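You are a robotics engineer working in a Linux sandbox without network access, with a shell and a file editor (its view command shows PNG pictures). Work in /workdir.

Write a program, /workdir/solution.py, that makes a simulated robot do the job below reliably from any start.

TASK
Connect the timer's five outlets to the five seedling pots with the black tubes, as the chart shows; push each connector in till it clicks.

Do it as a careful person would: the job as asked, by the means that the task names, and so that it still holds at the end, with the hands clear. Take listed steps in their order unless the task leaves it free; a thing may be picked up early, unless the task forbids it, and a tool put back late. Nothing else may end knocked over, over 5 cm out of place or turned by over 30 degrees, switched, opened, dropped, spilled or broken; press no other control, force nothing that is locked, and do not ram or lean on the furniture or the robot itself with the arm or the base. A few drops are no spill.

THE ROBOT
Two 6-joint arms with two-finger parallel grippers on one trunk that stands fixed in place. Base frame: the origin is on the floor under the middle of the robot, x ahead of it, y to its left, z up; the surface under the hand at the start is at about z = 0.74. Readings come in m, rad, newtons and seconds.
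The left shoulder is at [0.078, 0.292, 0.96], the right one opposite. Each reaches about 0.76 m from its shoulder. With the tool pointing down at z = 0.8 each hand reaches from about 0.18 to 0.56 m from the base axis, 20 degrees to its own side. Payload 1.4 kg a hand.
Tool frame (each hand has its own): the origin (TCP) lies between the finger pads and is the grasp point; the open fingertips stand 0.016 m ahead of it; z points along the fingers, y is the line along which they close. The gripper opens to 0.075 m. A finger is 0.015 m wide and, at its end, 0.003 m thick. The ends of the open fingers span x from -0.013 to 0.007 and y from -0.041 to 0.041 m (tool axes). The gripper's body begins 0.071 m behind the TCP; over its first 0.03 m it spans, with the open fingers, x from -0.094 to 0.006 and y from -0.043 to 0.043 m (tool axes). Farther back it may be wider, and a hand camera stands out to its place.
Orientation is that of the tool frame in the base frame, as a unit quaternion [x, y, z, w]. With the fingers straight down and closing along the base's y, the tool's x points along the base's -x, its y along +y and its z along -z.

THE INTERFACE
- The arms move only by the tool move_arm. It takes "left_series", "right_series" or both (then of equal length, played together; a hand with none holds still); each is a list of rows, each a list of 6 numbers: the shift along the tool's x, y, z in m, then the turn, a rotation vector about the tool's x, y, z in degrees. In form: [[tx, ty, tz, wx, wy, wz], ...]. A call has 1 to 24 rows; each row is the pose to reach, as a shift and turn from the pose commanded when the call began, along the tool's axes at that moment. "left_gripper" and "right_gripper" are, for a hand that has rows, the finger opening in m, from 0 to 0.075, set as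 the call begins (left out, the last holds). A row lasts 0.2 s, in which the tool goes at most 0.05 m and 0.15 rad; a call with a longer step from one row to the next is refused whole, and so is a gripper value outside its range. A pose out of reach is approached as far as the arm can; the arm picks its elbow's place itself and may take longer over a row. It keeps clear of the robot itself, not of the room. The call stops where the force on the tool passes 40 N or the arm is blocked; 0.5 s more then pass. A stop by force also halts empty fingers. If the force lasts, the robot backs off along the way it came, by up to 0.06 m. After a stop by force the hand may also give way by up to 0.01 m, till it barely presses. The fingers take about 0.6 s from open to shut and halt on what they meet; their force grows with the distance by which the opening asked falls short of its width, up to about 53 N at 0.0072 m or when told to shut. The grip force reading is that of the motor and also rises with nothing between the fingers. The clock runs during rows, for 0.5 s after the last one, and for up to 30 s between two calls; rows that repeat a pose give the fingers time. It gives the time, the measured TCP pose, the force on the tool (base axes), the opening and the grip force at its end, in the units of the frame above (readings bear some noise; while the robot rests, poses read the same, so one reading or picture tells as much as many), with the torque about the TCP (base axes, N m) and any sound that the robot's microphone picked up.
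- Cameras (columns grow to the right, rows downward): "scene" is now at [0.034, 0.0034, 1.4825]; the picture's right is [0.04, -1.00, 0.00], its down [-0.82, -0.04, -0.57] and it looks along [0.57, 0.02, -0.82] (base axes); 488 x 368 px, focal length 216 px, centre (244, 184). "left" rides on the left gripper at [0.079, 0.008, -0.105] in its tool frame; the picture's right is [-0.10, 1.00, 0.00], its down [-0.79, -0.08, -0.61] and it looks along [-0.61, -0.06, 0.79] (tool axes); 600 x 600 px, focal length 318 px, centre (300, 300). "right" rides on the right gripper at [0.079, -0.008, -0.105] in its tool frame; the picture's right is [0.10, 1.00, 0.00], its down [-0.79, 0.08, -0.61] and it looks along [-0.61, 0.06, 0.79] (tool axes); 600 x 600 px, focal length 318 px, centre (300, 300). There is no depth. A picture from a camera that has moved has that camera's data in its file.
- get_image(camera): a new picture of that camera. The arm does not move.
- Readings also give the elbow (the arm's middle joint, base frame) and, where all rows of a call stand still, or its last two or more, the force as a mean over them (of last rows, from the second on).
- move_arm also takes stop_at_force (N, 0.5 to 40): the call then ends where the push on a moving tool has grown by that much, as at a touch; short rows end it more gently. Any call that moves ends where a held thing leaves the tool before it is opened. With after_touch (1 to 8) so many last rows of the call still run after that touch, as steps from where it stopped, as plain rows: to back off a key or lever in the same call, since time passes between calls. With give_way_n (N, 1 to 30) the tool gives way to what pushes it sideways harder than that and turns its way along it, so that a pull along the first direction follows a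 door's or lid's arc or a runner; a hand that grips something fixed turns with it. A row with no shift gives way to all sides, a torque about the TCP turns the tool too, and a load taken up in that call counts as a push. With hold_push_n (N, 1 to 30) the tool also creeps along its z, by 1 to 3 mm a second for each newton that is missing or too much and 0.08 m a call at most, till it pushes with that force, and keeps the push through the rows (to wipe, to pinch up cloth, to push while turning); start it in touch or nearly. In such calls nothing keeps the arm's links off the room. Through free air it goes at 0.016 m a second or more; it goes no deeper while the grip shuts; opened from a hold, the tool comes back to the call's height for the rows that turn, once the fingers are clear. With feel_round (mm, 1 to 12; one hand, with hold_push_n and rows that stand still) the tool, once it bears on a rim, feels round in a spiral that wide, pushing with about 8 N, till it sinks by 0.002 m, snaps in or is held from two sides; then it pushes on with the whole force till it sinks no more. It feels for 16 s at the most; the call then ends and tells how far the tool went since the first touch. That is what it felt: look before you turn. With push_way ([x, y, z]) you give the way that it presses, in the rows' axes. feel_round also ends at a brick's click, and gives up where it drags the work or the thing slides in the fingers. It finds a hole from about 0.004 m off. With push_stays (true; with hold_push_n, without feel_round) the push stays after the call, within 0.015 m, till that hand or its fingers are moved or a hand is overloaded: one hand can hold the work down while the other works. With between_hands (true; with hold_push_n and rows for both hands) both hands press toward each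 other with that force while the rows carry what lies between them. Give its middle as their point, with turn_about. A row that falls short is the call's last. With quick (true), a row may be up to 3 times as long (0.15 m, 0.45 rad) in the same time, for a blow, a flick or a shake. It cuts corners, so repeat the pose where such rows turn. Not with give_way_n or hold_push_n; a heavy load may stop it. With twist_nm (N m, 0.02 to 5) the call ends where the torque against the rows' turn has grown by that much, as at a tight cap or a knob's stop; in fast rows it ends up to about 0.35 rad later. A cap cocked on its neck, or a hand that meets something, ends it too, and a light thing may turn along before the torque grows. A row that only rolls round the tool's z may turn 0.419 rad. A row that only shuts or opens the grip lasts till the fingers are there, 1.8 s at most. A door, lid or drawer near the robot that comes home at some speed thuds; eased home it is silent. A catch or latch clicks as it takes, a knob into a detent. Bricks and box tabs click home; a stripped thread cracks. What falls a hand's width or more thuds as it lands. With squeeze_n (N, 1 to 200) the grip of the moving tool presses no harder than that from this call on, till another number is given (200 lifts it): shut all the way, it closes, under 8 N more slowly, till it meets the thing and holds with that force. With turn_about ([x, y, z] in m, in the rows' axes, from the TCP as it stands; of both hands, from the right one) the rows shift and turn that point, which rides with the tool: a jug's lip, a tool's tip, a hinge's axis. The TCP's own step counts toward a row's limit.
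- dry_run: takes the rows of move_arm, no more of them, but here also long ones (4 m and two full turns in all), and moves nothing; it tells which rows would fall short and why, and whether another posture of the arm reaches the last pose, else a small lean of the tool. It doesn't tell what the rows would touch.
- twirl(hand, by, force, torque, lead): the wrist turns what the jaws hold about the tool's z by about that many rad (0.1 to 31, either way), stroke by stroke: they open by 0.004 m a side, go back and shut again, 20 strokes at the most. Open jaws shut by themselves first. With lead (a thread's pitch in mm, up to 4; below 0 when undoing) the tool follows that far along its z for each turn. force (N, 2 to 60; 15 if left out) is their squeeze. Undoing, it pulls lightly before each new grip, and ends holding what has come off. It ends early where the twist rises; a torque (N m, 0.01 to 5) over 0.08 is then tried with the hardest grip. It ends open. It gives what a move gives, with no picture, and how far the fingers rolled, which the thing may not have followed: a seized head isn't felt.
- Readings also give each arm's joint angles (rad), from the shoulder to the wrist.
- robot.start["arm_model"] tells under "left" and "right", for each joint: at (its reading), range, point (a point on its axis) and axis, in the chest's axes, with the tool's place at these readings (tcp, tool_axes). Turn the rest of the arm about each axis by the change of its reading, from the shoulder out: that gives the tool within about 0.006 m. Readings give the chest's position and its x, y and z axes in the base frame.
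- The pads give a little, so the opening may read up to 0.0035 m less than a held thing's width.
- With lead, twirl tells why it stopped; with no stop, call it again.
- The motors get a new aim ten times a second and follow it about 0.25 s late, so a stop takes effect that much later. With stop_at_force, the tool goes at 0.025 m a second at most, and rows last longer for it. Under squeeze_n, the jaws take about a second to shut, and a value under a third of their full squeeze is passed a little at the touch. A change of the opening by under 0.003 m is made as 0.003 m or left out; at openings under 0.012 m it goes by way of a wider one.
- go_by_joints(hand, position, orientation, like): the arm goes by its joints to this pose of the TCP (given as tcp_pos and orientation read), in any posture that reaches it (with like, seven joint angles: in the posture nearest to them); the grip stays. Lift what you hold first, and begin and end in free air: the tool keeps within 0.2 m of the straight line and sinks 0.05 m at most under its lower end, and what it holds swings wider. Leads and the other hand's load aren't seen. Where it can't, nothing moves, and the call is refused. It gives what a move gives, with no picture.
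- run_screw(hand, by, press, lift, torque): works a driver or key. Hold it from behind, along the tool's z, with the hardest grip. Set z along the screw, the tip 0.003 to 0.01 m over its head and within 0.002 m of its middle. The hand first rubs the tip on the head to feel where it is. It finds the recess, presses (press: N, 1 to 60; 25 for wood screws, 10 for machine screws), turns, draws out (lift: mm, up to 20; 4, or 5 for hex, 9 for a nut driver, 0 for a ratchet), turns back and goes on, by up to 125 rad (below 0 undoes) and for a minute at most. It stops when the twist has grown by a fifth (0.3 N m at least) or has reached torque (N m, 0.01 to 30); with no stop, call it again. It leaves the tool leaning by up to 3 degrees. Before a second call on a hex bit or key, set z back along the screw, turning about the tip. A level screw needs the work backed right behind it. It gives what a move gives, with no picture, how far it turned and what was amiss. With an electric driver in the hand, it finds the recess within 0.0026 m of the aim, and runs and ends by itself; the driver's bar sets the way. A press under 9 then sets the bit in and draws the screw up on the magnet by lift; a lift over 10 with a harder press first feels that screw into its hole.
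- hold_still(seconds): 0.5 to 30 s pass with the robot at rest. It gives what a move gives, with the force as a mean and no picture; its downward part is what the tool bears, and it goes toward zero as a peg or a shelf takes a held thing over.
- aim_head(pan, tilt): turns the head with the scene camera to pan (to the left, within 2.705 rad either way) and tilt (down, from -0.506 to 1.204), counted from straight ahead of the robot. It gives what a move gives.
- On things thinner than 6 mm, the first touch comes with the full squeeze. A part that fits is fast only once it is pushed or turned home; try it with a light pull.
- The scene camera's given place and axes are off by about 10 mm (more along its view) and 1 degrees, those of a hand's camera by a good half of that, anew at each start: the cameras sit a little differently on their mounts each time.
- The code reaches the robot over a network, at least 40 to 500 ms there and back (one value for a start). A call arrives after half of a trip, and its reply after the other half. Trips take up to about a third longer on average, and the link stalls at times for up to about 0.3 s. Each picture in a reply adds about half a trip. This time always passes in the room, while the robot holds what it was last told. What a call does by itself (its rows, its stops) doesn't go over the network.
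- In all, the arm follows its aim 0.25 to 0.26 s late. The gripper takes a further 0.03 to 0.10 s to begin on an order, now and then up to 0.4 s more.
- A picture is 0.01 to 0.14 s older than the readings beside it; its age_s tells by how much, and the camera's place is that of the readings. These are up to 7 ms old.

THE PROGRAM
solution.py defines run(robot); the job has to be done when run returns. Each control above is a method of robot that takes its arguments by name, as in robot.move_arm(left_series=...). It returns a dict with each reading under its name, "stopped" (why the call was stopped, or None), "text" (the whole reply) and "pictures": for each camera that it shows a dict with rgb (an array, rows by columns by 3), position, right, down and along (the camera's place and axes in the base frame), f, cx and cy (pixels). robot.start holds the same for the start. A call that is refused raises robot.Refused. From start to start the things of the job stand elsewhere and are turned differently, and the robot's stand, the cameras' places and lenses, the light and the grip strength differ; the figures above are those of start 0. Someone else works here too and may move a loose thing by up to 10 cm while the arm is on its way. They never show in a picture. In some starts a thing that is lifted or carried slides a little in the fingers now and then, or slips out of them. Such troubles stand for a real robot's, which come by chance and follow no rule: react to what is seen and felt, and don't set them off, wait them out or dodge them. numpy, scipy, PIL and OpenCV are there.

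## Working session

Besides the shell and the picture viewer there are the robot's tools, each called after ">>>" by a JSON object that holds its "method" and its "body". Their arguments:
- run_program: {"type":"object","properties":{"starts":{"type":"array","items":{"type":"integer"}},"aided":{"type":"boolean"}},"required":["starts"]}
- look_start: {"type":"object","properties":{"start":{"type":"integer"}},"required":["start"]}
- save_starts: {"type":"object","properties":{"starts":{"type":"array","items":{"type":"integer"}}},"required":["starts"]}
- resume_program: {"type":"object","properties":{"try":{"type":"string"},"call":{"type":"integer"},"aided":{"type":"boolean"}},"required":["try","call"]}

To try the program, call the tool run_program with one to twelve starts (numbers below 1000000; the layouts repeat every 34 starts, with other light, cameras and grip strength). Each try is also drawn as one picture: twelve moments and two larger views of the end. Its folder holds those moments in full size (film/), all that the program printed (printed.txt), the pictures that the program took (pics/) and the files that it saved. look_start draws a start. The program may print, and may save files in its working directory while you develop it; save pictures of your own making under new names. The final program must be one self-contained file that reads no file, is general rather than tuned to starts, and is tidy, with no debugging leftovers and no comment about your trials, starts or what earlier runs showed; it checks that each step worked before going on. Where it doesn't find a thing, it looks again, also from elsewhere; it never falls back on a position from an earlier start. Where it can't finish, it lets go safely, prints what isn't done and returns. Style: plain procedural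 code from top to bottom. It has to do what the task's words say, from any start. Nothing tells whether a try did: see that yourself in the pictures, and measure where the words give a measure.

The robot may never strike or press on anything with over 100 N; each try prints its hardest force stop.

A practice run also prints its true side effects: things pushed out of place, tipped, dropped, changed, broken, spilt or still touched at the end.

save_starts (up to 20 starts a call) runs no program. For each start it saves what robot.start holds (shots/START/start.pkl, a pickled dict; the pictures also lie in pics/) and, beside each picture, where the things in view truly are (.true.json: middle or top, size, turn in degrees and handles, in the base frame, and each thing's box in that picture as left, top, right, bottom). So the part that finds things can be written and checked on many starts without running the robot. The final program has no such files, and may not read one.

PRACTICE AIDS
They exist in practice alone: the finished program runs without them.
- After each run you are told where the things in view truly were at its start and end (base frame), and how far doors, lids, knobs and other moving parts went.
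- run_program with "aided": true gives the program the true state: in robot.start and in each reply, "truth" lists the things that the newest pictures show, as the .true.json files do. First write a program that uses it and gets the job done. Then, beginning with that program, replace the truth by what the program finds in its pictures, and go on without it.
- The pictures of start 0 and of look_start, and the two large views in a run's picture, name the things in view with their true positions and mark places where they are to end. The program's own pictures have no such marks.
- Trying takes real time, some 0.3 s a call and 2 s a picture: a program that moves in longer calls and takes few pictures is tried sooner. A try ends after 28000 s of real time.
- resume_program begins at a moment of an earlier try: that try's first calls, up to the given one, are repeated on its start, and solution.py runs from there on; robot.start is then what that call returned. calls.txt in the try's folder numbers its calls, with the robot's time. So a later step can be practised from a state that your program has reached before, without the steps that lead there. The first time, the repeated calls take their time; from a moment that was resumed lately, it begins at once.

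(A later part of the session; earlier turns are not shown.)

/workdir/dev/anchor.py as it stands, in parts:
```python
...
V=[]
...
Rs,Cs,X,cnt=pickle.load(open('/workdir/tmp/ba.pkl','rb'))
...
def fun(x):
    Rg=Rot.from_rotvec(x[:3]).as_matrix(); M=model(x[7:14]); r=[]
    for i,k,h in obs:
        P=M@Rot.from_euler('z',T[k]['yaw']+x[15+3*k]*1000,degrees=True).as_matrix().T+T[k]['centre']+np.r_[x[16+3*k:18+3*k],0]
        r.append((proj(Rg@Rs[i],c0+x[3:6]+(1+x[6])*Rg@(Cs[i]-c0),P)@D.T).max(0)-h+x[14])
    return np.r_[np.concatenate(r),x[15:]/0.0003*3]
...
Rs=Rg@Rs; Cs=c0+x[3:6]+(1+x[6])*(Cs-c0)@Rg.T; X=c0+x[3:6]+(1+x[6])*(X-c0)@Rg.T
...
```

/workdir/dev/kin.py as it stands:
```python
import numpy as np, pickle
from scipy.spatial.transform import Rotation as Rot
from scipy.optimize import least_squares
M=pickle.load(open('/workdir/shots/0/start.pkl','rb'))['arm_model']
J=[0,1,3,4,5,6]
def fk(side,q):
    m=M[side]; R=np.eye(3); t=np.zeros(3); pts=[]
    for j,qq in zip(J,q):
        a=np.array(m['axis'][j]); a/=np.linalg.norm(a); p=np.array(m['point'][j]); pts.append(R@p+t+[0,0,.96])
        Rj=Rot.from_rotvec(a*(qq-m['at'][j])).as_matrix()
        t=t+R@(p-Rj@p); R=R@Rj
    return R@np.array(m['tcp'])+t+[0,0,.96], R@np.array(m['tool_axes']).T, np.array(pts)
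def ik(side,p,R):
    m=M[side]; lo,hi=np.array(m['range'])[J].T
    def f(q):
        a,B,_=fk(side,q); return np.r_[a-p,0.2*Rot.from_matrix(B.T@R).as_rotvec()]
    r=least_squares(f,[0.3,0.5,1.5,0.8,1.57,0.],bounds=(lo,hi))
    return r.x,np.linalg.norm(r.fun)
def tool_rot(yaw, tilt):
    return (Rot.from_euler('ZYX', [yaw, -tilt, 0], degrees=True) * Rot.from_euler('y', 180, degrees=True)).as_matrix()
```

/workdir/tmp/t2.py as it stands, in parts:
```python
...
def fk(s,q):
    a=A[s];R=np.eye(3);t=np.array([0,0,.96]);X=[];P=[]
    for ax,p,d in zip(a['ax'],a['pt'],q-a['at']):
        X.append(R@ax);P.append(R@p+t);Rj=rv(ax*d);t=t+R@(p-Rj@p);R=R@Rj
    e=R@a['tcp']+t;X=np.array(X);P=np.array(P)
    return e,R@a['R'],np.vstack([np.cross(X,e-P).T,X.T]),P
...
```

>>> {"method": "run_program", "body": {"starts": [0], "aided": true}}

```text
start 0: the program ran to its end; ended at 14 s after 10 calls; force stops 0; side effects: none; picture: runs/013_start0/film.png
truly, at the start (base frame, m): drip tube middle [0.294, 0.009, 0.743]; tube connector middle [0.294, 0.263, 0.746], turned 0.0 degrees; tube connector middle [0.295, -0.245, 0.746], turned -180.0 degrees; drip tube middle [0.336, 0.051, 0.743]; tube connector middle [0.34, 0.305, 0.746], turned -1.0 degrees; tube connector middle [0.332, -0.203, 0.746], turned 179.0 degrees; drip tube middle [0.381, 0.158, 0.744]; tube connector middle [0.384, 0.411, 0.746], turned 2.0 degrees; tube connector middle [0.379, -0.095, 0.746], turned -177.0 degrees; drip tube middle [0.391, 0.062, 0.743]; tube connector middle [0.355, 0.313, 0.746], turned 10.0 degrees; tube connector middle [0.408, -0.191, 0.746], turned -177.0 degrees; drip tube middle [0.462, 0.083, 0.743]; tube connector middle [0.445, 0.336, 0.746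], turned 4.0 degrees; tube connector middle [0.48, -0.171, 0.746], turned -176.0 degrees
truly, at the end (base frame, m): drip tube middle [0.294, 0.009, 0.743]; tube connector middle [0.294, 0.263, 0.746], turned 0.0 degrees; tube connector middle [0.295, -0.245, 0.746], turned -180.0 degrees; drip tube middle [0.336, 0.051, 0.743]; tube connector middle [0.34, 0.305, 0.746], turned -1.0 degrees; tube connector middle [0.332, -0.203, 0.746], turned 179.0 degrees; drip tube middle [0.381, 0.158, 0.744]; tube connector middle [0.379, -0.095, 0.746], turned -177.0 degrees; drip tube middle [0.391, 0.062, 0.743]; tube connector middle [0.355, 0.313, 0.746], turned 10.0 degrees; tube connector middle [0.408, -0.191, 0.746], turned -177.0 degrees; drip tube middle [0.462, 0.083, 0.743]; tube connector middle [0.48, -0.171, 0.746], turned -176.0 degrees
```

```bash
cd /workdir; cut -c1-150 runs/013_start0/log.txt | tail -4; cat > tmp/t3.py <<'E'
import pickle,numpy as np,cv2
from scipy.spatial.transform import Rotation as Rot
o=pickle.load(open('runs/013_start0/out.pkl','rb')); ims=[]
for name,p,r,(pl,Rl),(pr,Rr) in (o[0],o[2]):
    B=Rot.from_quat(r['left_orientation']).as_matrix(); D=Rl@B.T
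    C=pl+D@(p['position']-r['left_tcp_pos']); A=D@np.c_[p['right'],p['down'],p['along']]
    a,b=np.meshgrid(np.arange(-.13,.13,.0003),np.arange(-.22,.04,.0003))
    T=np.stack([a,0*a,b],-1) if name=='side' else np.stack([-.01+0*a,a,b],-1)
    P=(T@Rr.T+pr-C)@A; u=P[...,0]/P[...,2]*317.9+299.5; v=P[...,1]/P[...,2]*317.9+299.5
    im=cv2.remap(p['rgb'],u.astype(np.float32),v.astype(np.float32),cv2.INTER_CUBIC); im=(255*(im/255.)**.6).astype(np.uint8)
    for k in range(-12,13,2):
        x=int((k/100+.13)/.0003); cv2.line(im,(x,0),(x,900),(255,255,0) if k==0 else (0,160,255),1); cv2.putText(im,str(k),(x+2,12),0,.4,(255,0,0))
    for k in range(-22,4,2):
        y=int((k/100+.22)/.0003); cv2.line(im,(0,y),(900,y),(255,255,0) if k==0 else (0,160,255),1); cv2.putText(im,str(k),(2,y-2),0,.4,(255,0,0))
    ims.append(im)
cv2.imwrite('tmp/a.png',np.hstack(ims)[...,::-1])
E
python3 tmp/t3.py
```

```text
left 12.7 true [0.3606 0.0998 1.0996] F [-0.4, -0.1, -0.3] open 0.075 0.2 None {}
right 12.7 true [ 0.3598 -0.1006  0.9785] F [-2.2, -1.6, -1.1] open 0.03 0.1 None {}
left 13.7 true [0.3599 0.0999 1.0982] F [1.3, 0.3, 0.4] open 0.075 0.1 None {}
right 13.7 true [ 0.3597 -0.0997  0.9791] F [0.5, 0.6, 0.4] open 0.03 0.1 None {}
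```

View /workdir/tmp/a.png

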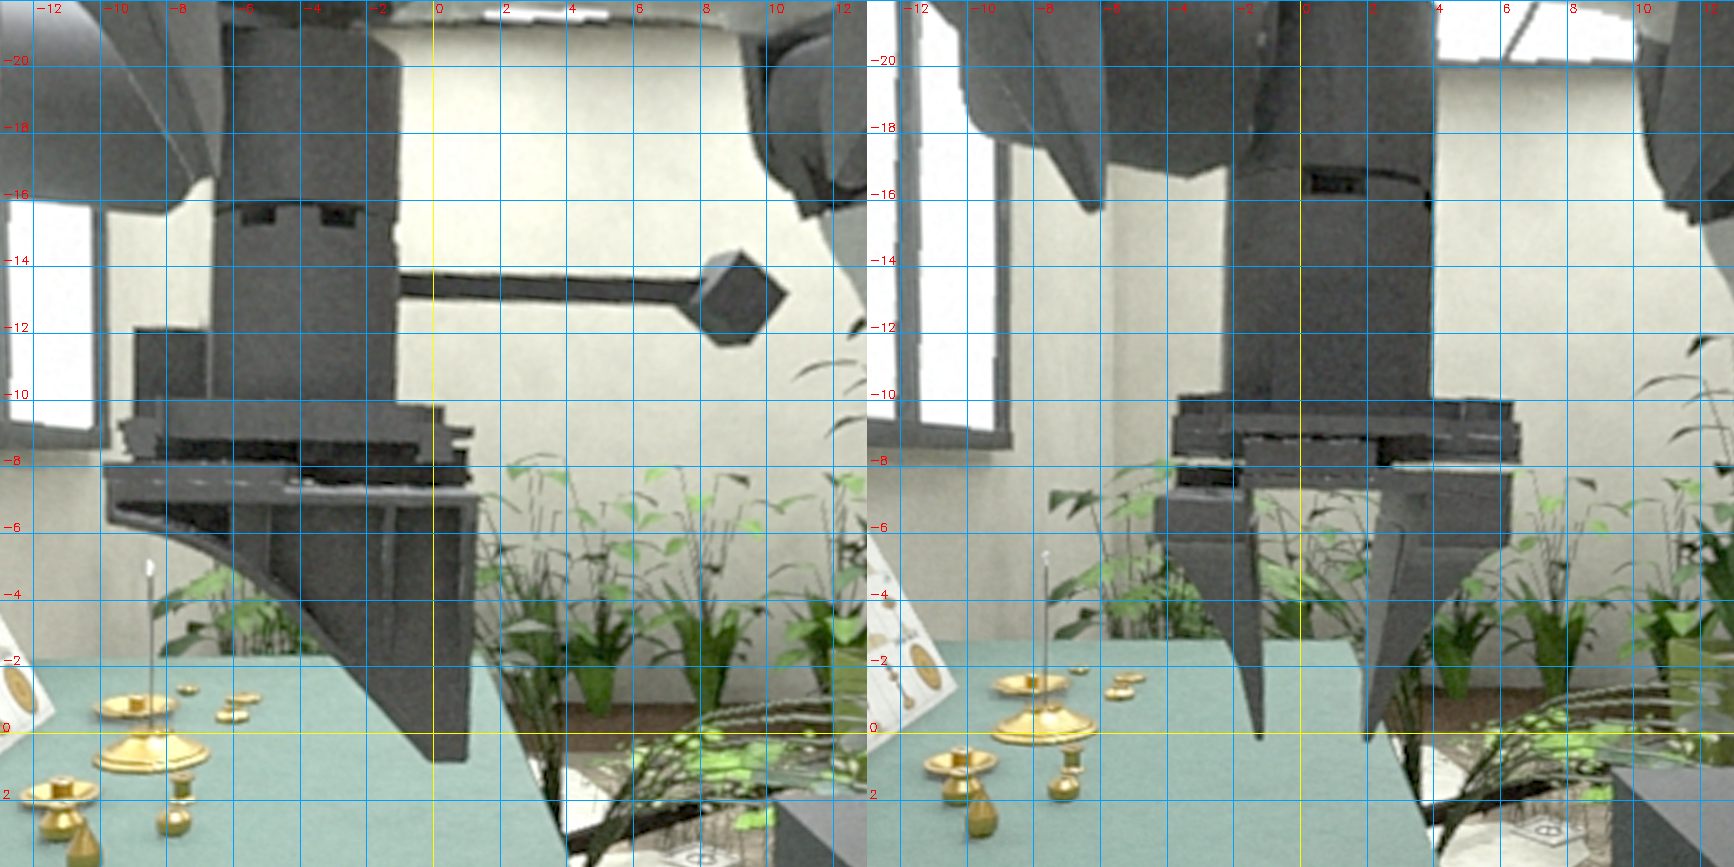

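```bash
cd /workdir; cat dev/fitkin.py; head -30 dev/ortho.py; head -20 dev/ba.py
```

```text
exec(open('/workdir/dev/anchor.py').read().split("D=np.array")[0].replace('ba.pkl','ba2.pkl'))
import sys; sys.path.insert(0,'/workdir/dev')
from kin import *
np.set_printoptions(precision=2)
for g in range(4):
    idx=[i for i in range(23*g,23*g+23) if cnt[i]>35]; side=V[idx[0]][1]
    Q=[np.array(V[i][3][side+'_joint angles'])[J] for i in idx]
    if g<2:
        e=[fk(side,q)[0]-V[i][3][side+'_tcp_pos'] for i,q in zip(idx,Q)]; print('model vs read',np.mean(e,0)*1000,np.std(e,0)*1000)
    def res(x,full):
        r=[]
        for i,q in zip(idx,Q):
            p=V[i][2]; R0=np.c_[p['right'],p['down'],p['along']]
            a,A,pts=fk(side,q); dq=x[:6].copy()
            if full:
                rr=lambda k:np.linalg.norm((a-pts[0])[:2])-np.linalg.norm((pts[k]-pts[0])[:2])
                dq[1]+=x[12]*(rr(1)-.4); dq[2]+=x[13]*(rr(2)-.25); dq[3]+=x[14]*(rr(3)-.05)
            b,B,_=fk(side,q+dq)
            Rc=B@Rot.from_rotvec(x[9:12]).as_matrix()@A.T@R0; c=b+B@(A.T@(p['position']-a)+x[6:9])
            r+=list(Rot.from_matrix(Rc@Rs[i].T).as_rotvec(degrees=True)/0.15)+list((c-Cs[i])*1000/0.7)
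        return np.r_[r,x[:6]/.04,x[6:9]/.01,x[9:12]/.012,x[12:]/.1]
    for full in (0,1):
        s=least_squares(res,np.zeros(15),args=(full,),loss='soft_l1'); x=s.x; r=s.fun[:-15].reshape(-1,6)*[.15,.15,.15,.7,.7,.7]
        print(V[idx[0]][0],side,len(idx),'dq',np.degrees(x[:6]),'dc',x[6:9]*1000,'dr',np.degrees(x[9:12]),x[12:],'rms',np.sqrt((r**2).mean(0)),'max',np.abs(r).max(0))
exec(open('/workdir/dev/anchor.py').read().split("D=np.array")[0].replace('ba.pkl','ba2.pkl'))
MS=[]
for v in V:
    g=cv2.cvtColor(v[2]['rgb'],cv2.COLOR_RGB2GRAY); im=cv2.GaussianBlur(v[2]['rgb'],(0,0),1.5).astype(int)
    dark=((im.max(2)<85)&(im.max(2)-im.min(2)<14)).astype(np.uint8); dark[:245]=0
    n,lab=cv2.connectedComponents(cv2.morphologyEx(dark,cv2.MORPH_OPEN,np.ones((5,5),np.uint8)))
    MS.append(cv2.dilate((lab==lab[540,300]).astype(np.uint8),np.ones((7,7),np.uint8)))
def sample(P,views,maxd=0.3):
    out=[]
    for i in views:
        if cnt[i]<40: continue
        u=(proj(Rs[i],Cs[i],P)-.5).astype(np.float32)
        im=cv2.remap(V[i][2]['rgb'],u[...,0],u[...,1],cv2.INTER_LINEAR).astype(float)
        m=cv2.remap(MS[i],u[...,0],u[...,1],cv2.INTER_NEAREST,borderValue=1)
        im[(m>0)|(np.linalg.norm(P-Cs[i],axis=-1)>maxd)]=np.nan; out.append(im)
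    return np.array(out)
if __name__=='__main__':
    import warnings; warnings.simplefilter('ignore')
    ys=np.arange(.40,-.32,-.0004); rows=[]
    Y,Z=np.meshgrid(ys,np.arange(.84,.735,-.0004))
    for x in (.515,.525,.535,.545):
        rows.append(np.nan_to_num(np.nanmedian(sample(np.stack([Y*0+x,Y,Z],-1),range(46,92)),0)))
    Y,Xx=np.meshgrid(ys,np.arange(.6,.49,-.0004))
    rows.append(np.nan_to_num(np.nanmedian(sample(np.stack([Xx,Y,Y*0+.75],-1),range(46,92)),0)))
    cv2.imwrite('/workdir/tmp/a.png',np.vstack(rows)[...,::-1].astype(np.uint8))
import numpy as np, cv2, pickle, sys, itertools
from scipy.spatial.transform import Rotation as Rot
import scipy.sparse as sp, scipy.sparse.linalg as spl
np.set_printoptions(precision=4,suppress=True,linewidth=200)
V=[]
for s in (0,34):
    o=pickle.load(open(f'/workdir/runs/005_start{s}/out.pkl','rb'))
    V+=[(s,)+x for x in o if x[0]!='scene']
tracks=pickle.load(open('/workdir/tmp/tracks.pkl','rb'))
f=317.9
def pose(p): return Rot.from_matrix(np.c_[p['right'],p['down'],p['along']]).as_matrix(),np.array(p['position'])
Rs=np.array([pose(v[2])[0] for v in V]); Cs=np.array([pose(v[2])[1] for v in V]); R0=Rs.copy(); C0=Cs.copy()
# connector blobs -> box centres as fixed observations
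fix=[]
for i,v in enumerate(V):
    th=v[4]['things'] if isinstance(v[4],dict) else v[4]
    for t in th:
        if t['name']=='tube connector' and 'box' in t:
            b=t['box']
            if min(b)<=1 or max(b)>=599: continue
```

```bash
cd /workdir; cat > dev/fitkin2.py <<'E'
exec(open('/workdir/dev/anchor.py').read().split("D=np.array")[0].replace('ba.pkl','ba2.pkl'))
ns={'__name__':'x'}; exec(open('/workdir/tmp/t2.py').read(),ns); fk=ns['fk']; J=ns['J']
from scipy.optimize import least_squares
np.set_printoptions(precision=2,linewidth=220)
for g in range(4):
    idx=[i for i in range(23*g,23*g+23) if cnt[i]>35]; side=V[idx[0]][1]
    Q=[np.array(V[i][3][side+'_joint angles'])[J] for i in idx]
    F=[fk(side,q) for q in Q]
    def tau(f):
        e,B,Jm,P=f; X=Jm[3:].T; c=e-0.12*B[:,2]-0.03*B[:,0]
        t=np.cross(X,c-P)[:,2]*-8
        t[1]+=np.cross(X[1],P[2]-P[1])[2]*-12+np.cross(X[1],P[3]-P[1])[2]*-10; t[2]+=np.cross(X[2],P[3]-P[2])[2]*-10
        return t
    Tq=[tau(f) for f in F]
    if g==0: print(np.array(Tq))
    def res(x,mode):
        r=[]
        for i,q,f,t in zip(idx,Q,F,Tq):
            p=V[i][2]; R0=np.c_[p['right'],p['down'],p['along']]
            a,A=f[:2]; dq=x[:6].copy()
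            if mode&1: dq+=x[12:18]*t/[8,8,8,1,1,1]
            if mode&2: dq+=x[18:24]*np.tanh(t/0.05)
            if mode&4: dq+=x[24:30]*(q-np.mean(Q,0))
            b,B=fk(side,q+dq)[:2]
            Rc=B@Rot.from_rotvec(x[9:12]).as_matrix()@A.T@R0; c=b+B@(A.T@(p['position']-a)+x[6:9])
            r+=list(Rot.from_matrix(Rc@Rs[i].T).as_rotvec(degrees=True)/0.15)+list((c-Cs[i])*1000/0.7)
        return np.r_[r,x[:6]/.04,x[6:9]/.01,x[9:12]/.012,x[12:]/.03]
    for mode in (0,1,2,4):
        s=least_squares(res,np.zeros(30),args=(mode,),loss='soft_l1'); x=s.x; r=s.fun[:-30].reshape(-1,6)*[.15,.15,.15,.7,.7,.7]
        print(V[idx[0]][0],side,mode,round(s.cost),'dq',np.degrees(x[:6]),'c',(x[12:18]+x[18:24]+x[24:])*1000,'rms',np.sqrt((r**2).mean(0)))
        if mode==0 and g==0: print(np.c_[np.array(Q),r])
E
python3 dev/fitkin2.py
```

```text
[[-0.    7.48  4.54  0.05 -0.01  0.  ]
 [ 0.    7.42  4.51  0.04  0.01 -0.  ]
 [ 0.    7.86  4.56  0.06  0.02 -0.  ]
 [ 0.    8.94  4.59  0.06  0.03 -0.  ]
 [ 0.   10.51  4.55  0.06  0.03 -0.  ]
 [ 0.    9.19  4.49  0.27 -0.05  0.  ]
 [ 0.    7.59  4.3   0.31 -0.05  0.  ]
 [ 0.    6.36  4.17  0.35 -0.03  0.  ]
 [ 0.    5.71  4.13  0.37 -0.01  0.  ]
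 [-0.    5.69  4.16  0.37  0.01  0.  ]
 [-0.    6.74  4.03  0.45  0.01  0.  ]
 [ 0.    6.74  4.03  0.46 -0.01 -0.  ]
 [ 0.    7.27  4.13  0.45 -0.03 -0.  ]
 [ 0.    8.28  4.29  0.42 -0.05 -0.  ]
 [ 0.    9.72  4.55  0.38 -0.06 -0.  ]
 [ 0.    9.78  4.67  0.28 -0.01  0.  ]
 [ 0.    8.42  4.52  0.28 -0.01  0.  ]
 [ 0.    7.36  4.42  0.28  0.    0.  ]
 [ 0.    7.06  4.4   0.28  0.02  0.  ]
 [-0.    7.1   4.42  0.26  0.03  0.  ]
 [ 0.    7.2   4.48  0.08 -0.02 -0.  ]
 [ 0.    7.22  4.03 -0.15 -0.07 -0.  ]
 [ 0.    8.01  4.14 -0.1  -0.08  0.  ]]
0 left 0 158 dq [-0.68  2.29 -2.41  3.9  -0.69 -2.41] c [0. 0. 0. 0. 0. 0.] rms [0.31 0.66 0.1  0.98 2.73 1.85]
[[-0.16  0.38  1.59  1.01  1.55 -0.16  0.23  0.11 -0.11 -1.05  1.94 -1.75]
 [ 0.07  0.38  1.61  0.99  1.57  0.07  0.11  0.16 -0.07  0.03  1.07 -1.04]
 [ 0.31  0.43  1.51  1.02  1.61  0.3  -0.09  0.14 -0.02  0.01 -0.19 -2.39]
 [ 0.51  0.58  1.29  1.11  1.64  0.49 -0.31  0.12 -0.03 -0.65 -0.57 -2.95]
 [ 0.67  0.85  0.82  1.32  1.67  0.66 -0.51  0.14 -0.09 -1.87  0.03 -3.22]
 [ 0.76  0.64  1.55  0.58  1.92  0.69 -0.4  -0.06 -0.01 -1.41 -3.    0.54]
 [ 0.6   0.43  1.88  0.41  1.87  0.54 -0.29  0.02  0.15  0.92 -1.81  0.92]
 [ 0.36  0.28  2.1   0.28  1.76  0.33 -0.1  -0.13  0.05  1.2  -0.18  0.78]
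 [ 0.1   0.2   2.2   0.23  1.63  0.09  0.16 -0.07  0.12  0.95  1.37  1.82]
 [-0.18  0.19  2.2   0.24  1.49 -0.15  0.36 -0.02  0.08 -0.25  4.51  1.82]
 [-0.18  0.35  2.12  0.07  1.48 -0.14  0.37  0.   -0.13 -0.99  3.4   0.84]
 [ 0.08  0.35  2.13  0.06  1.61  0.06  0.37 -0.12  0.02  0.32  1.21  0.3 ]
 [ 0.32  0.41  2.03  0.1   1.75  0.27  0.06 -0.1  -0.04  0.09 -0.1  -0.37]
 [ 0.54  0.53  1.83  0.22  1.86  0.45 -0.14 -0.03  0.01 -0.76 -1.93 -0.44]
 [ 0.7   0.71  1.51  0.41  1.94  0.61 -0.27  0.01  0.07 -1.91 -2.63 -0.21]
 [ 0.68  0.7   1.37  0.67  1.68  0.23 -0.64  0.13  0.1  -0.4  -1.86 -0.64]
 [ 0.5   0.52  1.66  0.55  1.61  0.06 -0.44  0.06  0.1   0.03 -2.22 -0.61]
 [ 0.29  0.38  1.85  0.5   1.52 -0.13 -0.27  0.03  0.09  0.06 -1.04 -0.25]
 [ 0.05  0.34  1.9   0.49  1.42 -0.35 -0.02 -0.    0.07 -0.84  0.41  0.29]
 [-0.2   0.34  1.88  0.56  1.33 -0.58  0.23  0.05  0.08 -2.31  2.19  0.1 ]
 [ 0.45  0.35  1.72  0.95  1.89  1.22  0.05  0.27 -0.19  0.08  3.05  0.15]
 [ 0.6   0.41  1.8   1.13  2.03  2.04  0.3   2.25 -0.28 -0.61  4.2   5.69]
 [ 0.39  0.51  1.67  1.1   2.07  1.83  0.35  2.15 -0.05  0.15  8.15  2.66]]
0 left 1 148 dq [-0.58  2.42 -2.88  3.86 -0.76 -2.32] c [  0.    -3.42   9.83  19.29 -29.53  -2.78] rms [0.31 0.54 0.11 1.04 2.54 1.84]
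0 left 2 125 dq [-0.33  1.43 -1.57  3.18 -0.71 -2.09] c [  0.    12.95 -14.04  22.    -1.58 -34.39] rms [0.25 0.13 0.1  1.57 2.21 1.83]
0 left 4 136 dq [-0.54  2.48 -2.83  3.82 -0.71 -2.28] c [-14.16  -0.4    3.36  -3.37  18.61  -2.4 ] rms [0.31 0.57 0.3  0.66 1.76 1.65]
0 right 0 37 dq [-0.96  0.95 -0.56  1.6  -1.16  0.36] c [0. 0. 0. 0. 0. 0.] rms [0.19 0.11 0.1  0.75 0.66 0.79]
0 right 1 33 dq [-0.98  0.51 -1.1   1.57 -1.07  0.34] c [-0.    4.89 17.48  8.18 24.06 -2.91] rms [0.17 0.07 0.1  0.71 0.66 0.76]
0 right 2 34 dq [-1.    0.6  -0.42  1.08 -1.18  0.31] c [  0.     5.79  -4.09  11.87   2.48 -20.06] rms [0.18 0.05 0.09 0.74 0.69 0.84]
0 right 4 32 dq [-0.96  0.71 -0.56  2.03 -1.21  0.39] c [  2.5    9.18   3.33  -1.3  -10.05   4.24] rms [0.19 0.06 0.09 0.79 0.58 0.74]
34 left 0 147 dq [-0.73  2.25 -2.45  3.99 -0.68 -2.6 ] c [0. 0. 0. 0. 0. 0.] rms [0.31 0.61 0.1  0.97 2.45 1.64]
34 left 1 138 dq [-0.65  2.26 -2.84  3.94 -0.76 -2.52] c [  0.    -1.88   8.44  19.58 -20.35  -3.51] rms [0.3  0.5  0.1  1.01 2.29 1.68]
34 left 2 113 dq [-0.41  1.37 -1.53  3.27 -0.72 -2.31] c [ -0.    12.48 -13.76  20.73  -0.97 -35.43] rms [0.24 0.12 0.08 1.44 2.03 1.68]
34 left 4 127 dq [-0.6   2.42 -2.82  3.9  -0.72 -2.48] c [-13.92   0.87   3.16  -3.88  16.35  -2.9 ] rms [0.31 0.53 0.29 0.67 1.51 1.49]
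34 right 0 31 dq [-1.01  1.13 -0.74  1.62 -1.06  0.95] c [0. 0. 0. 0. 0. 0.] rms [0.21 0.11 0.09 0.5  0.71 0.75]
34 right 1 29 dq [-1.04  0.77 -1.17  1.59 -1.05  0.92] c [-0.    4.07 13.34  7.69 29.   -2.8 ] rms [0.19 0.06 0.08 0.46 0.74 0.79]
34 right 2 28 dq [-1.06  0.7  -0.53  1.12 -1.11  0.9 ] c [ -0.     6.71  -5.15  11.19   2.95 -28.63] rms [0.19 0.06 0.06 0.46 0.77 0.82]
34 right 4 28 dq [-1.04  0.94 -0.78  2.05 -1.13  0.96] c [  3.28   9.85   4.97   0.52 -14.44   3.81] rms [0.2  0.06 0.06 0.52 0.69 0.74]
```

```bash
cd /workdir; cat > dev/fitkin2.py <<'E'
exec(open('/workdir/dev/anchor.py').read().split("D=np.array")[0].replace('ba.pkl','ba2.pkl'))
ns={'__name__':'x'}; exec(open('/workdir/tmp/t2.py').read(),ns); fk=ns['fk']; J=ns['J']
from scipy.optimize import least_squares
np.set_printoptions(precision=2,linewidth=220)
for g in range(4):
    idx=[i for i in range(23*g,23*g+23) if cnt[i]>35]; side=V[idx[0]][1]
    Q=[np.array(V[i][3][side+'_joint angles'])[J] for i in idx]
    F=[fk(side,q) for q in Q]
    def tau(f,w=0.03):
        e,B,Jm,P=f; X=Jm[3:].T; c=e-0.12*B[:,2]-w*B[:,0]
        return np.cross(X,c-P)[:,2]*-8
    Tq=[tau(f) for f in F]
    def res(x,mode):
        r=[]
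        for i,q,f,t in zip(idx,Q,F,Tq):
            p=V[i][2]; R0=np.c_[p['right'],p['down'],p['along']]
            a,A=f[:2]; dq=x[:6].copy()
            dq[3]+=x[12]*np.tanh(t[3]/0.04)
            if mode&1: dq[4]+=x[13]*np.tanh(t[4]/0.04)
            b,B=fk(side,q+dq)[:2]
            if mode&2:
                W=Rot.from_rotvec([x[14],x[15],0]).as_matrix(); b=W@(b-f[3][0])+f[3][0]; B=W@B
            if mode&4: b=b+x[16:19]/6
            Rc=B@Rot.from_rotvec(x[9:12]).as_matrix()@A.T@R0; c=b+B@(A.T@(p['position']-a)+x[6:9])
            r+=list(Rot.from_matrix(Rc@Rs[i].T).as_rotvec(degrees=True)/0.15)+list((c-Cs[i])*1000/0.7)
        return np.r_[r,x[:6]/.04,x[6:9]/.01,x[9:12]/.012,x[12:]/.03]
    for mode in (0,1,2,3,4,7):
        s=least_squares(res,np.zeros(19),args=(mode,),loss='soft_l1'); x=s.x; r=s.fun[:-19].reshape(-1,6)*[.15,.15,.15,.7,.7,.7]
        print(V[idx[0]][0],side,mode,round(s.cost),'dq',np.degrees(x[:6]),'c',(x[12:]*1000).round(0),'rms',np.sqrt((r**2).mean(0)))
        if mode==7 and g==0: print(np.c_[np.array(Tq)[:,3:5],r])
E
python3 dev/fitkin2.py
```

```text
0 left 0 125 dq [-0.35  2.23 -2.37  3.14 -0.71 -2.1 ] c [23.  0.  0.  0.  0.  0.  0.] rms [0.26 0.14 0.11 1.61 2.2  1.81]
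0 left 1 125 dq [-0.34  2.22 -2.36  3.12 -0.71 -2.09] c [22. -1.  0.  0.  0.  0.  0.] rms [0.26 0.13 0.11 1.6  2.2  1.8 ]
0 left 2 114 dq [-0.38  2.89 -2.08  2.87 -0.78 -2.08] c [ 17.   0.  -0. -17.   0.   0.   0.] rms [0.16 0.1  0.1  1.33 2.33 2.  ]
0 left 3 114 dq [-0.38  2.89 -2.08  2.87 -0.78 -2.08] c [ 17.   0.  -0. -17.   0.   0.   0.] rms [0.16 0.1  0.1  1.33 2.33 2.01]
0 left 4 81 dq [-0.26  1.21 -0.65  2.57 -0.6  -1.97] c [ 19.   0.  -0.  -0.  62. -16.  24.] rms [0.25 0.17 0.12 1.73 0.78 1.2 ]
0 left 7 57 dq [-0.28  1.61 -0.66  3.26 -0.77 -1.92] c [  9.   0.   1. -23.  66. -17. -32.] rms [0.07 0.22 0.1  1.07 0.65 1.15]
[[ 0.05 -0.01 -0.02  0.05 -0.06 -0.36 -1.15 -0.81]
 [ 0.04  0.01  0.06  0.09 -0.02  0.16 -0.66 -0.06]
 [ 0.06  0.02  0.07  0.11  0.04 -0.36 -0.65 -1.28]
 [ 0.06  0.03  0.01  0.02  0.03 -0.63 -0.33 -1.55]
 [ 0.06  0.03 -0.06 -0.03 -0.02 -0.91  0.04 -1.32]
 [ 0.27 -0.05 -0.01 -0.25 -0.01 -0.72 -0.12  0.09]
 [ 0.31 -0.05 -0.03 -0.09  0.15  0.74  0.64  0.16]
 [ 0.35 -0.03 -0.03 -0.14  0.03  0.44  0.81 -0.2 ]
 [ 0.37 -0.01 -0.01 -0.04  0.09  0.2   0.25  0.63]
 [ 0.37  0.01 -0.07 -0.02  0.04 -0.27  1.1   0.34]
 [ 0.45  0.01 -0.08  0.   -0.2  -0.54 -0.28  0.48]
 [ 0.46 -0.01  0.16 -0.08 -0.04  0.01 -0.24  0.07]
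 [ 0.45 -0.03  0.06 -0.09 -0.11 -0.3   0.42 -0.55]
 [ 0.42 -0.05  0.04 -0.09 -0.05 -0.68  0.01 -0.56]
 [ 0.38 -0.06  0.04 -0.13  0.02 -1.   -0.17 -0.22]
 [ 0.28 -0.01 -0.09  0.05  0.11  1.86  0.94  0.51]
 [ 0.28 -0.01 -0.02  0.06  0.11  1.56  0.02  0.34]
 [ 0.28  0.   -0.04  0.09  0.09  1.21 -0.01  0.27]
 [ 0.28  0.02 -0.01  0.09  0.05  0.55 -0.33  0.6 ]
 [ 0.26  0.03  0.01  0.11  0.06 -0.13 -0.34  0.  ]
 [ 0.08 -0.02  0.03 -0.03 -0.13 -2.1   0.65 -0.63]
 [-0.15 -0.07 -0.17  0.74 -0.26  1.55 -1.28  3.88]
 [-0.1  -0.08 -0.1   0.62 -0.03  2.64  1.26  2.49]]
0 right 0 36 dq [-0.96  0.92 -0.6   0.61 -1.17  0.36] c [19.  0.  0.  0.  0.  0.  0.] rms [0.19 0.08 0.1  0.74 0.66 0.83]
0 right 1 35 dq [-1.01  0.94 -0.66  0.72 -1.18  0.32] c [18.  2.  0.  0.  0.  0.  0.] rms [0.19 0.06 0.09 0.74 0.72 0.83]
0 right 2 25 dq [-0.98  1.37 -0.2  -0.18 -1.35  0.39] c [ 19.  -0.  -1. -16.   0.   0.   0.] rms [0.1  0.08 0.11 0.75 0.35 0.69]
0 right 3 23 dq [-1.03  1.47 -0.24 -0.13 -1.34  0.35] c [ 19.   3.  -1. -18.   0.   0.   0.] rms [0.08 0.05 0.1  0.76 0.36 0.7 ]
0 right 4 29 dq [-0.8   1.2   0.   -0.18 -1.23  0.48] c [ 16.  -0.  -0.   0.   9. -17.  54.] rms [0.19 0.08 0.11 0.53 0.41 0.69]
0 right 7 19 dq [-0.86  1.36 -0.02 -0.17 -1.35  0.5 ] c [ 17.   2.  -1. -19.  13. -18.  -1.] rms [0.08 0.06 0.1  0.55 0.42 0.58]
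34 left 0 114 dq [-0.43  2.13 -2.31  3.23 -0.73 -2.32] c [21.  0.  0.  0.  0.  0.  0.] rms [0.24 0.13 0.1  1.45 2.03 1.66]
34 left 1 114 dq [-0.43  2.12 -2.3   3.22 -0.73 -2.32] c [21. -0.  0.  0.  0.  0.  0.] rms [0.24 0.13 0.1  1.45 2.03 1.66]
34 left 2 102 dq [-0.47  2.79 -2.11  3.03 -0.8  -2.31] c [ 16.  -0.   0. -16.   0.   0.   0.] rms [0.12 0.1  0.09 1.26 2.11 1.82]
34 left 3 102 dq [-0.47  2.79 -2.11  3.03 -0.8  -2.31] c [ 16.   0.   0. -16.   0.   0.   0.] rms [0.12 0.1  0.09 1.26 2.11 1.82]
34 left 4 75 dq [-0.32  1.2  -0.61  2.55 -0.62 -2.2 ] c [ 18.   0.  -0.  -0.  57. -13.  28.] rms [0.24 0.14 0.11 1.59 0.75 1.11]
34 left 7 51 dq [-0.32  1.56 -0.64  3.19 -0.8  -2.13] c [ 10.  -0.   2. -22.  63. -14. -27.] rms [0.07 0.16 0.09 1.1  0.67 0.97]
34 right 0 31 dq [-1.01  1.08 -0.77  0.67 -1.09  0.95] c [18.  0.  0.  0.  0.  0.  0.] rms [0.21 0.08 0.09 0.47 0.69 0.8 ]
34 right 1 29 dq [-1.08  1.1  -0.84  0.78 -1.12  0.9 ] c [17.  3.  0.  0.  0.  0.  0.] rms [0.21 0.06 0.08 0.45 0.8  0.81]
34 right 2 20 dq [-1.03  1.5  -0.43  0.05 -1.3   1.04] c [ 17.  -0.  -3. -16.   0.   0.   0.] rms [0.11 0.07 0.07 0.5  0.38 0.78]
34 right 3 18 dq [-1.1   1.58 -0.45  0.05 -1.32  0.98] c [ 17.   3.  -3. -17.   0.   0.   0.] rms [0.07 0.05 0.06 0.49 0.42 0.8 ]
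34 right 4 26 dq [-0.78  1.22 -0.1   0.01 -1.13  1.19] c [ 16.  -0.  -0.   0.  17. -13.  48.] rms [0.21 0.08 0.09 0.32 0.51 0.66]
34 right 7 14 dq [-0.83  1.24 -0.08  0.09 -1.35  1.26] c [ 16.   2.  -3. -20.  20. -13. -13.] rms [0.05 0.06 0.06 0.34 0.56 0.51]
```

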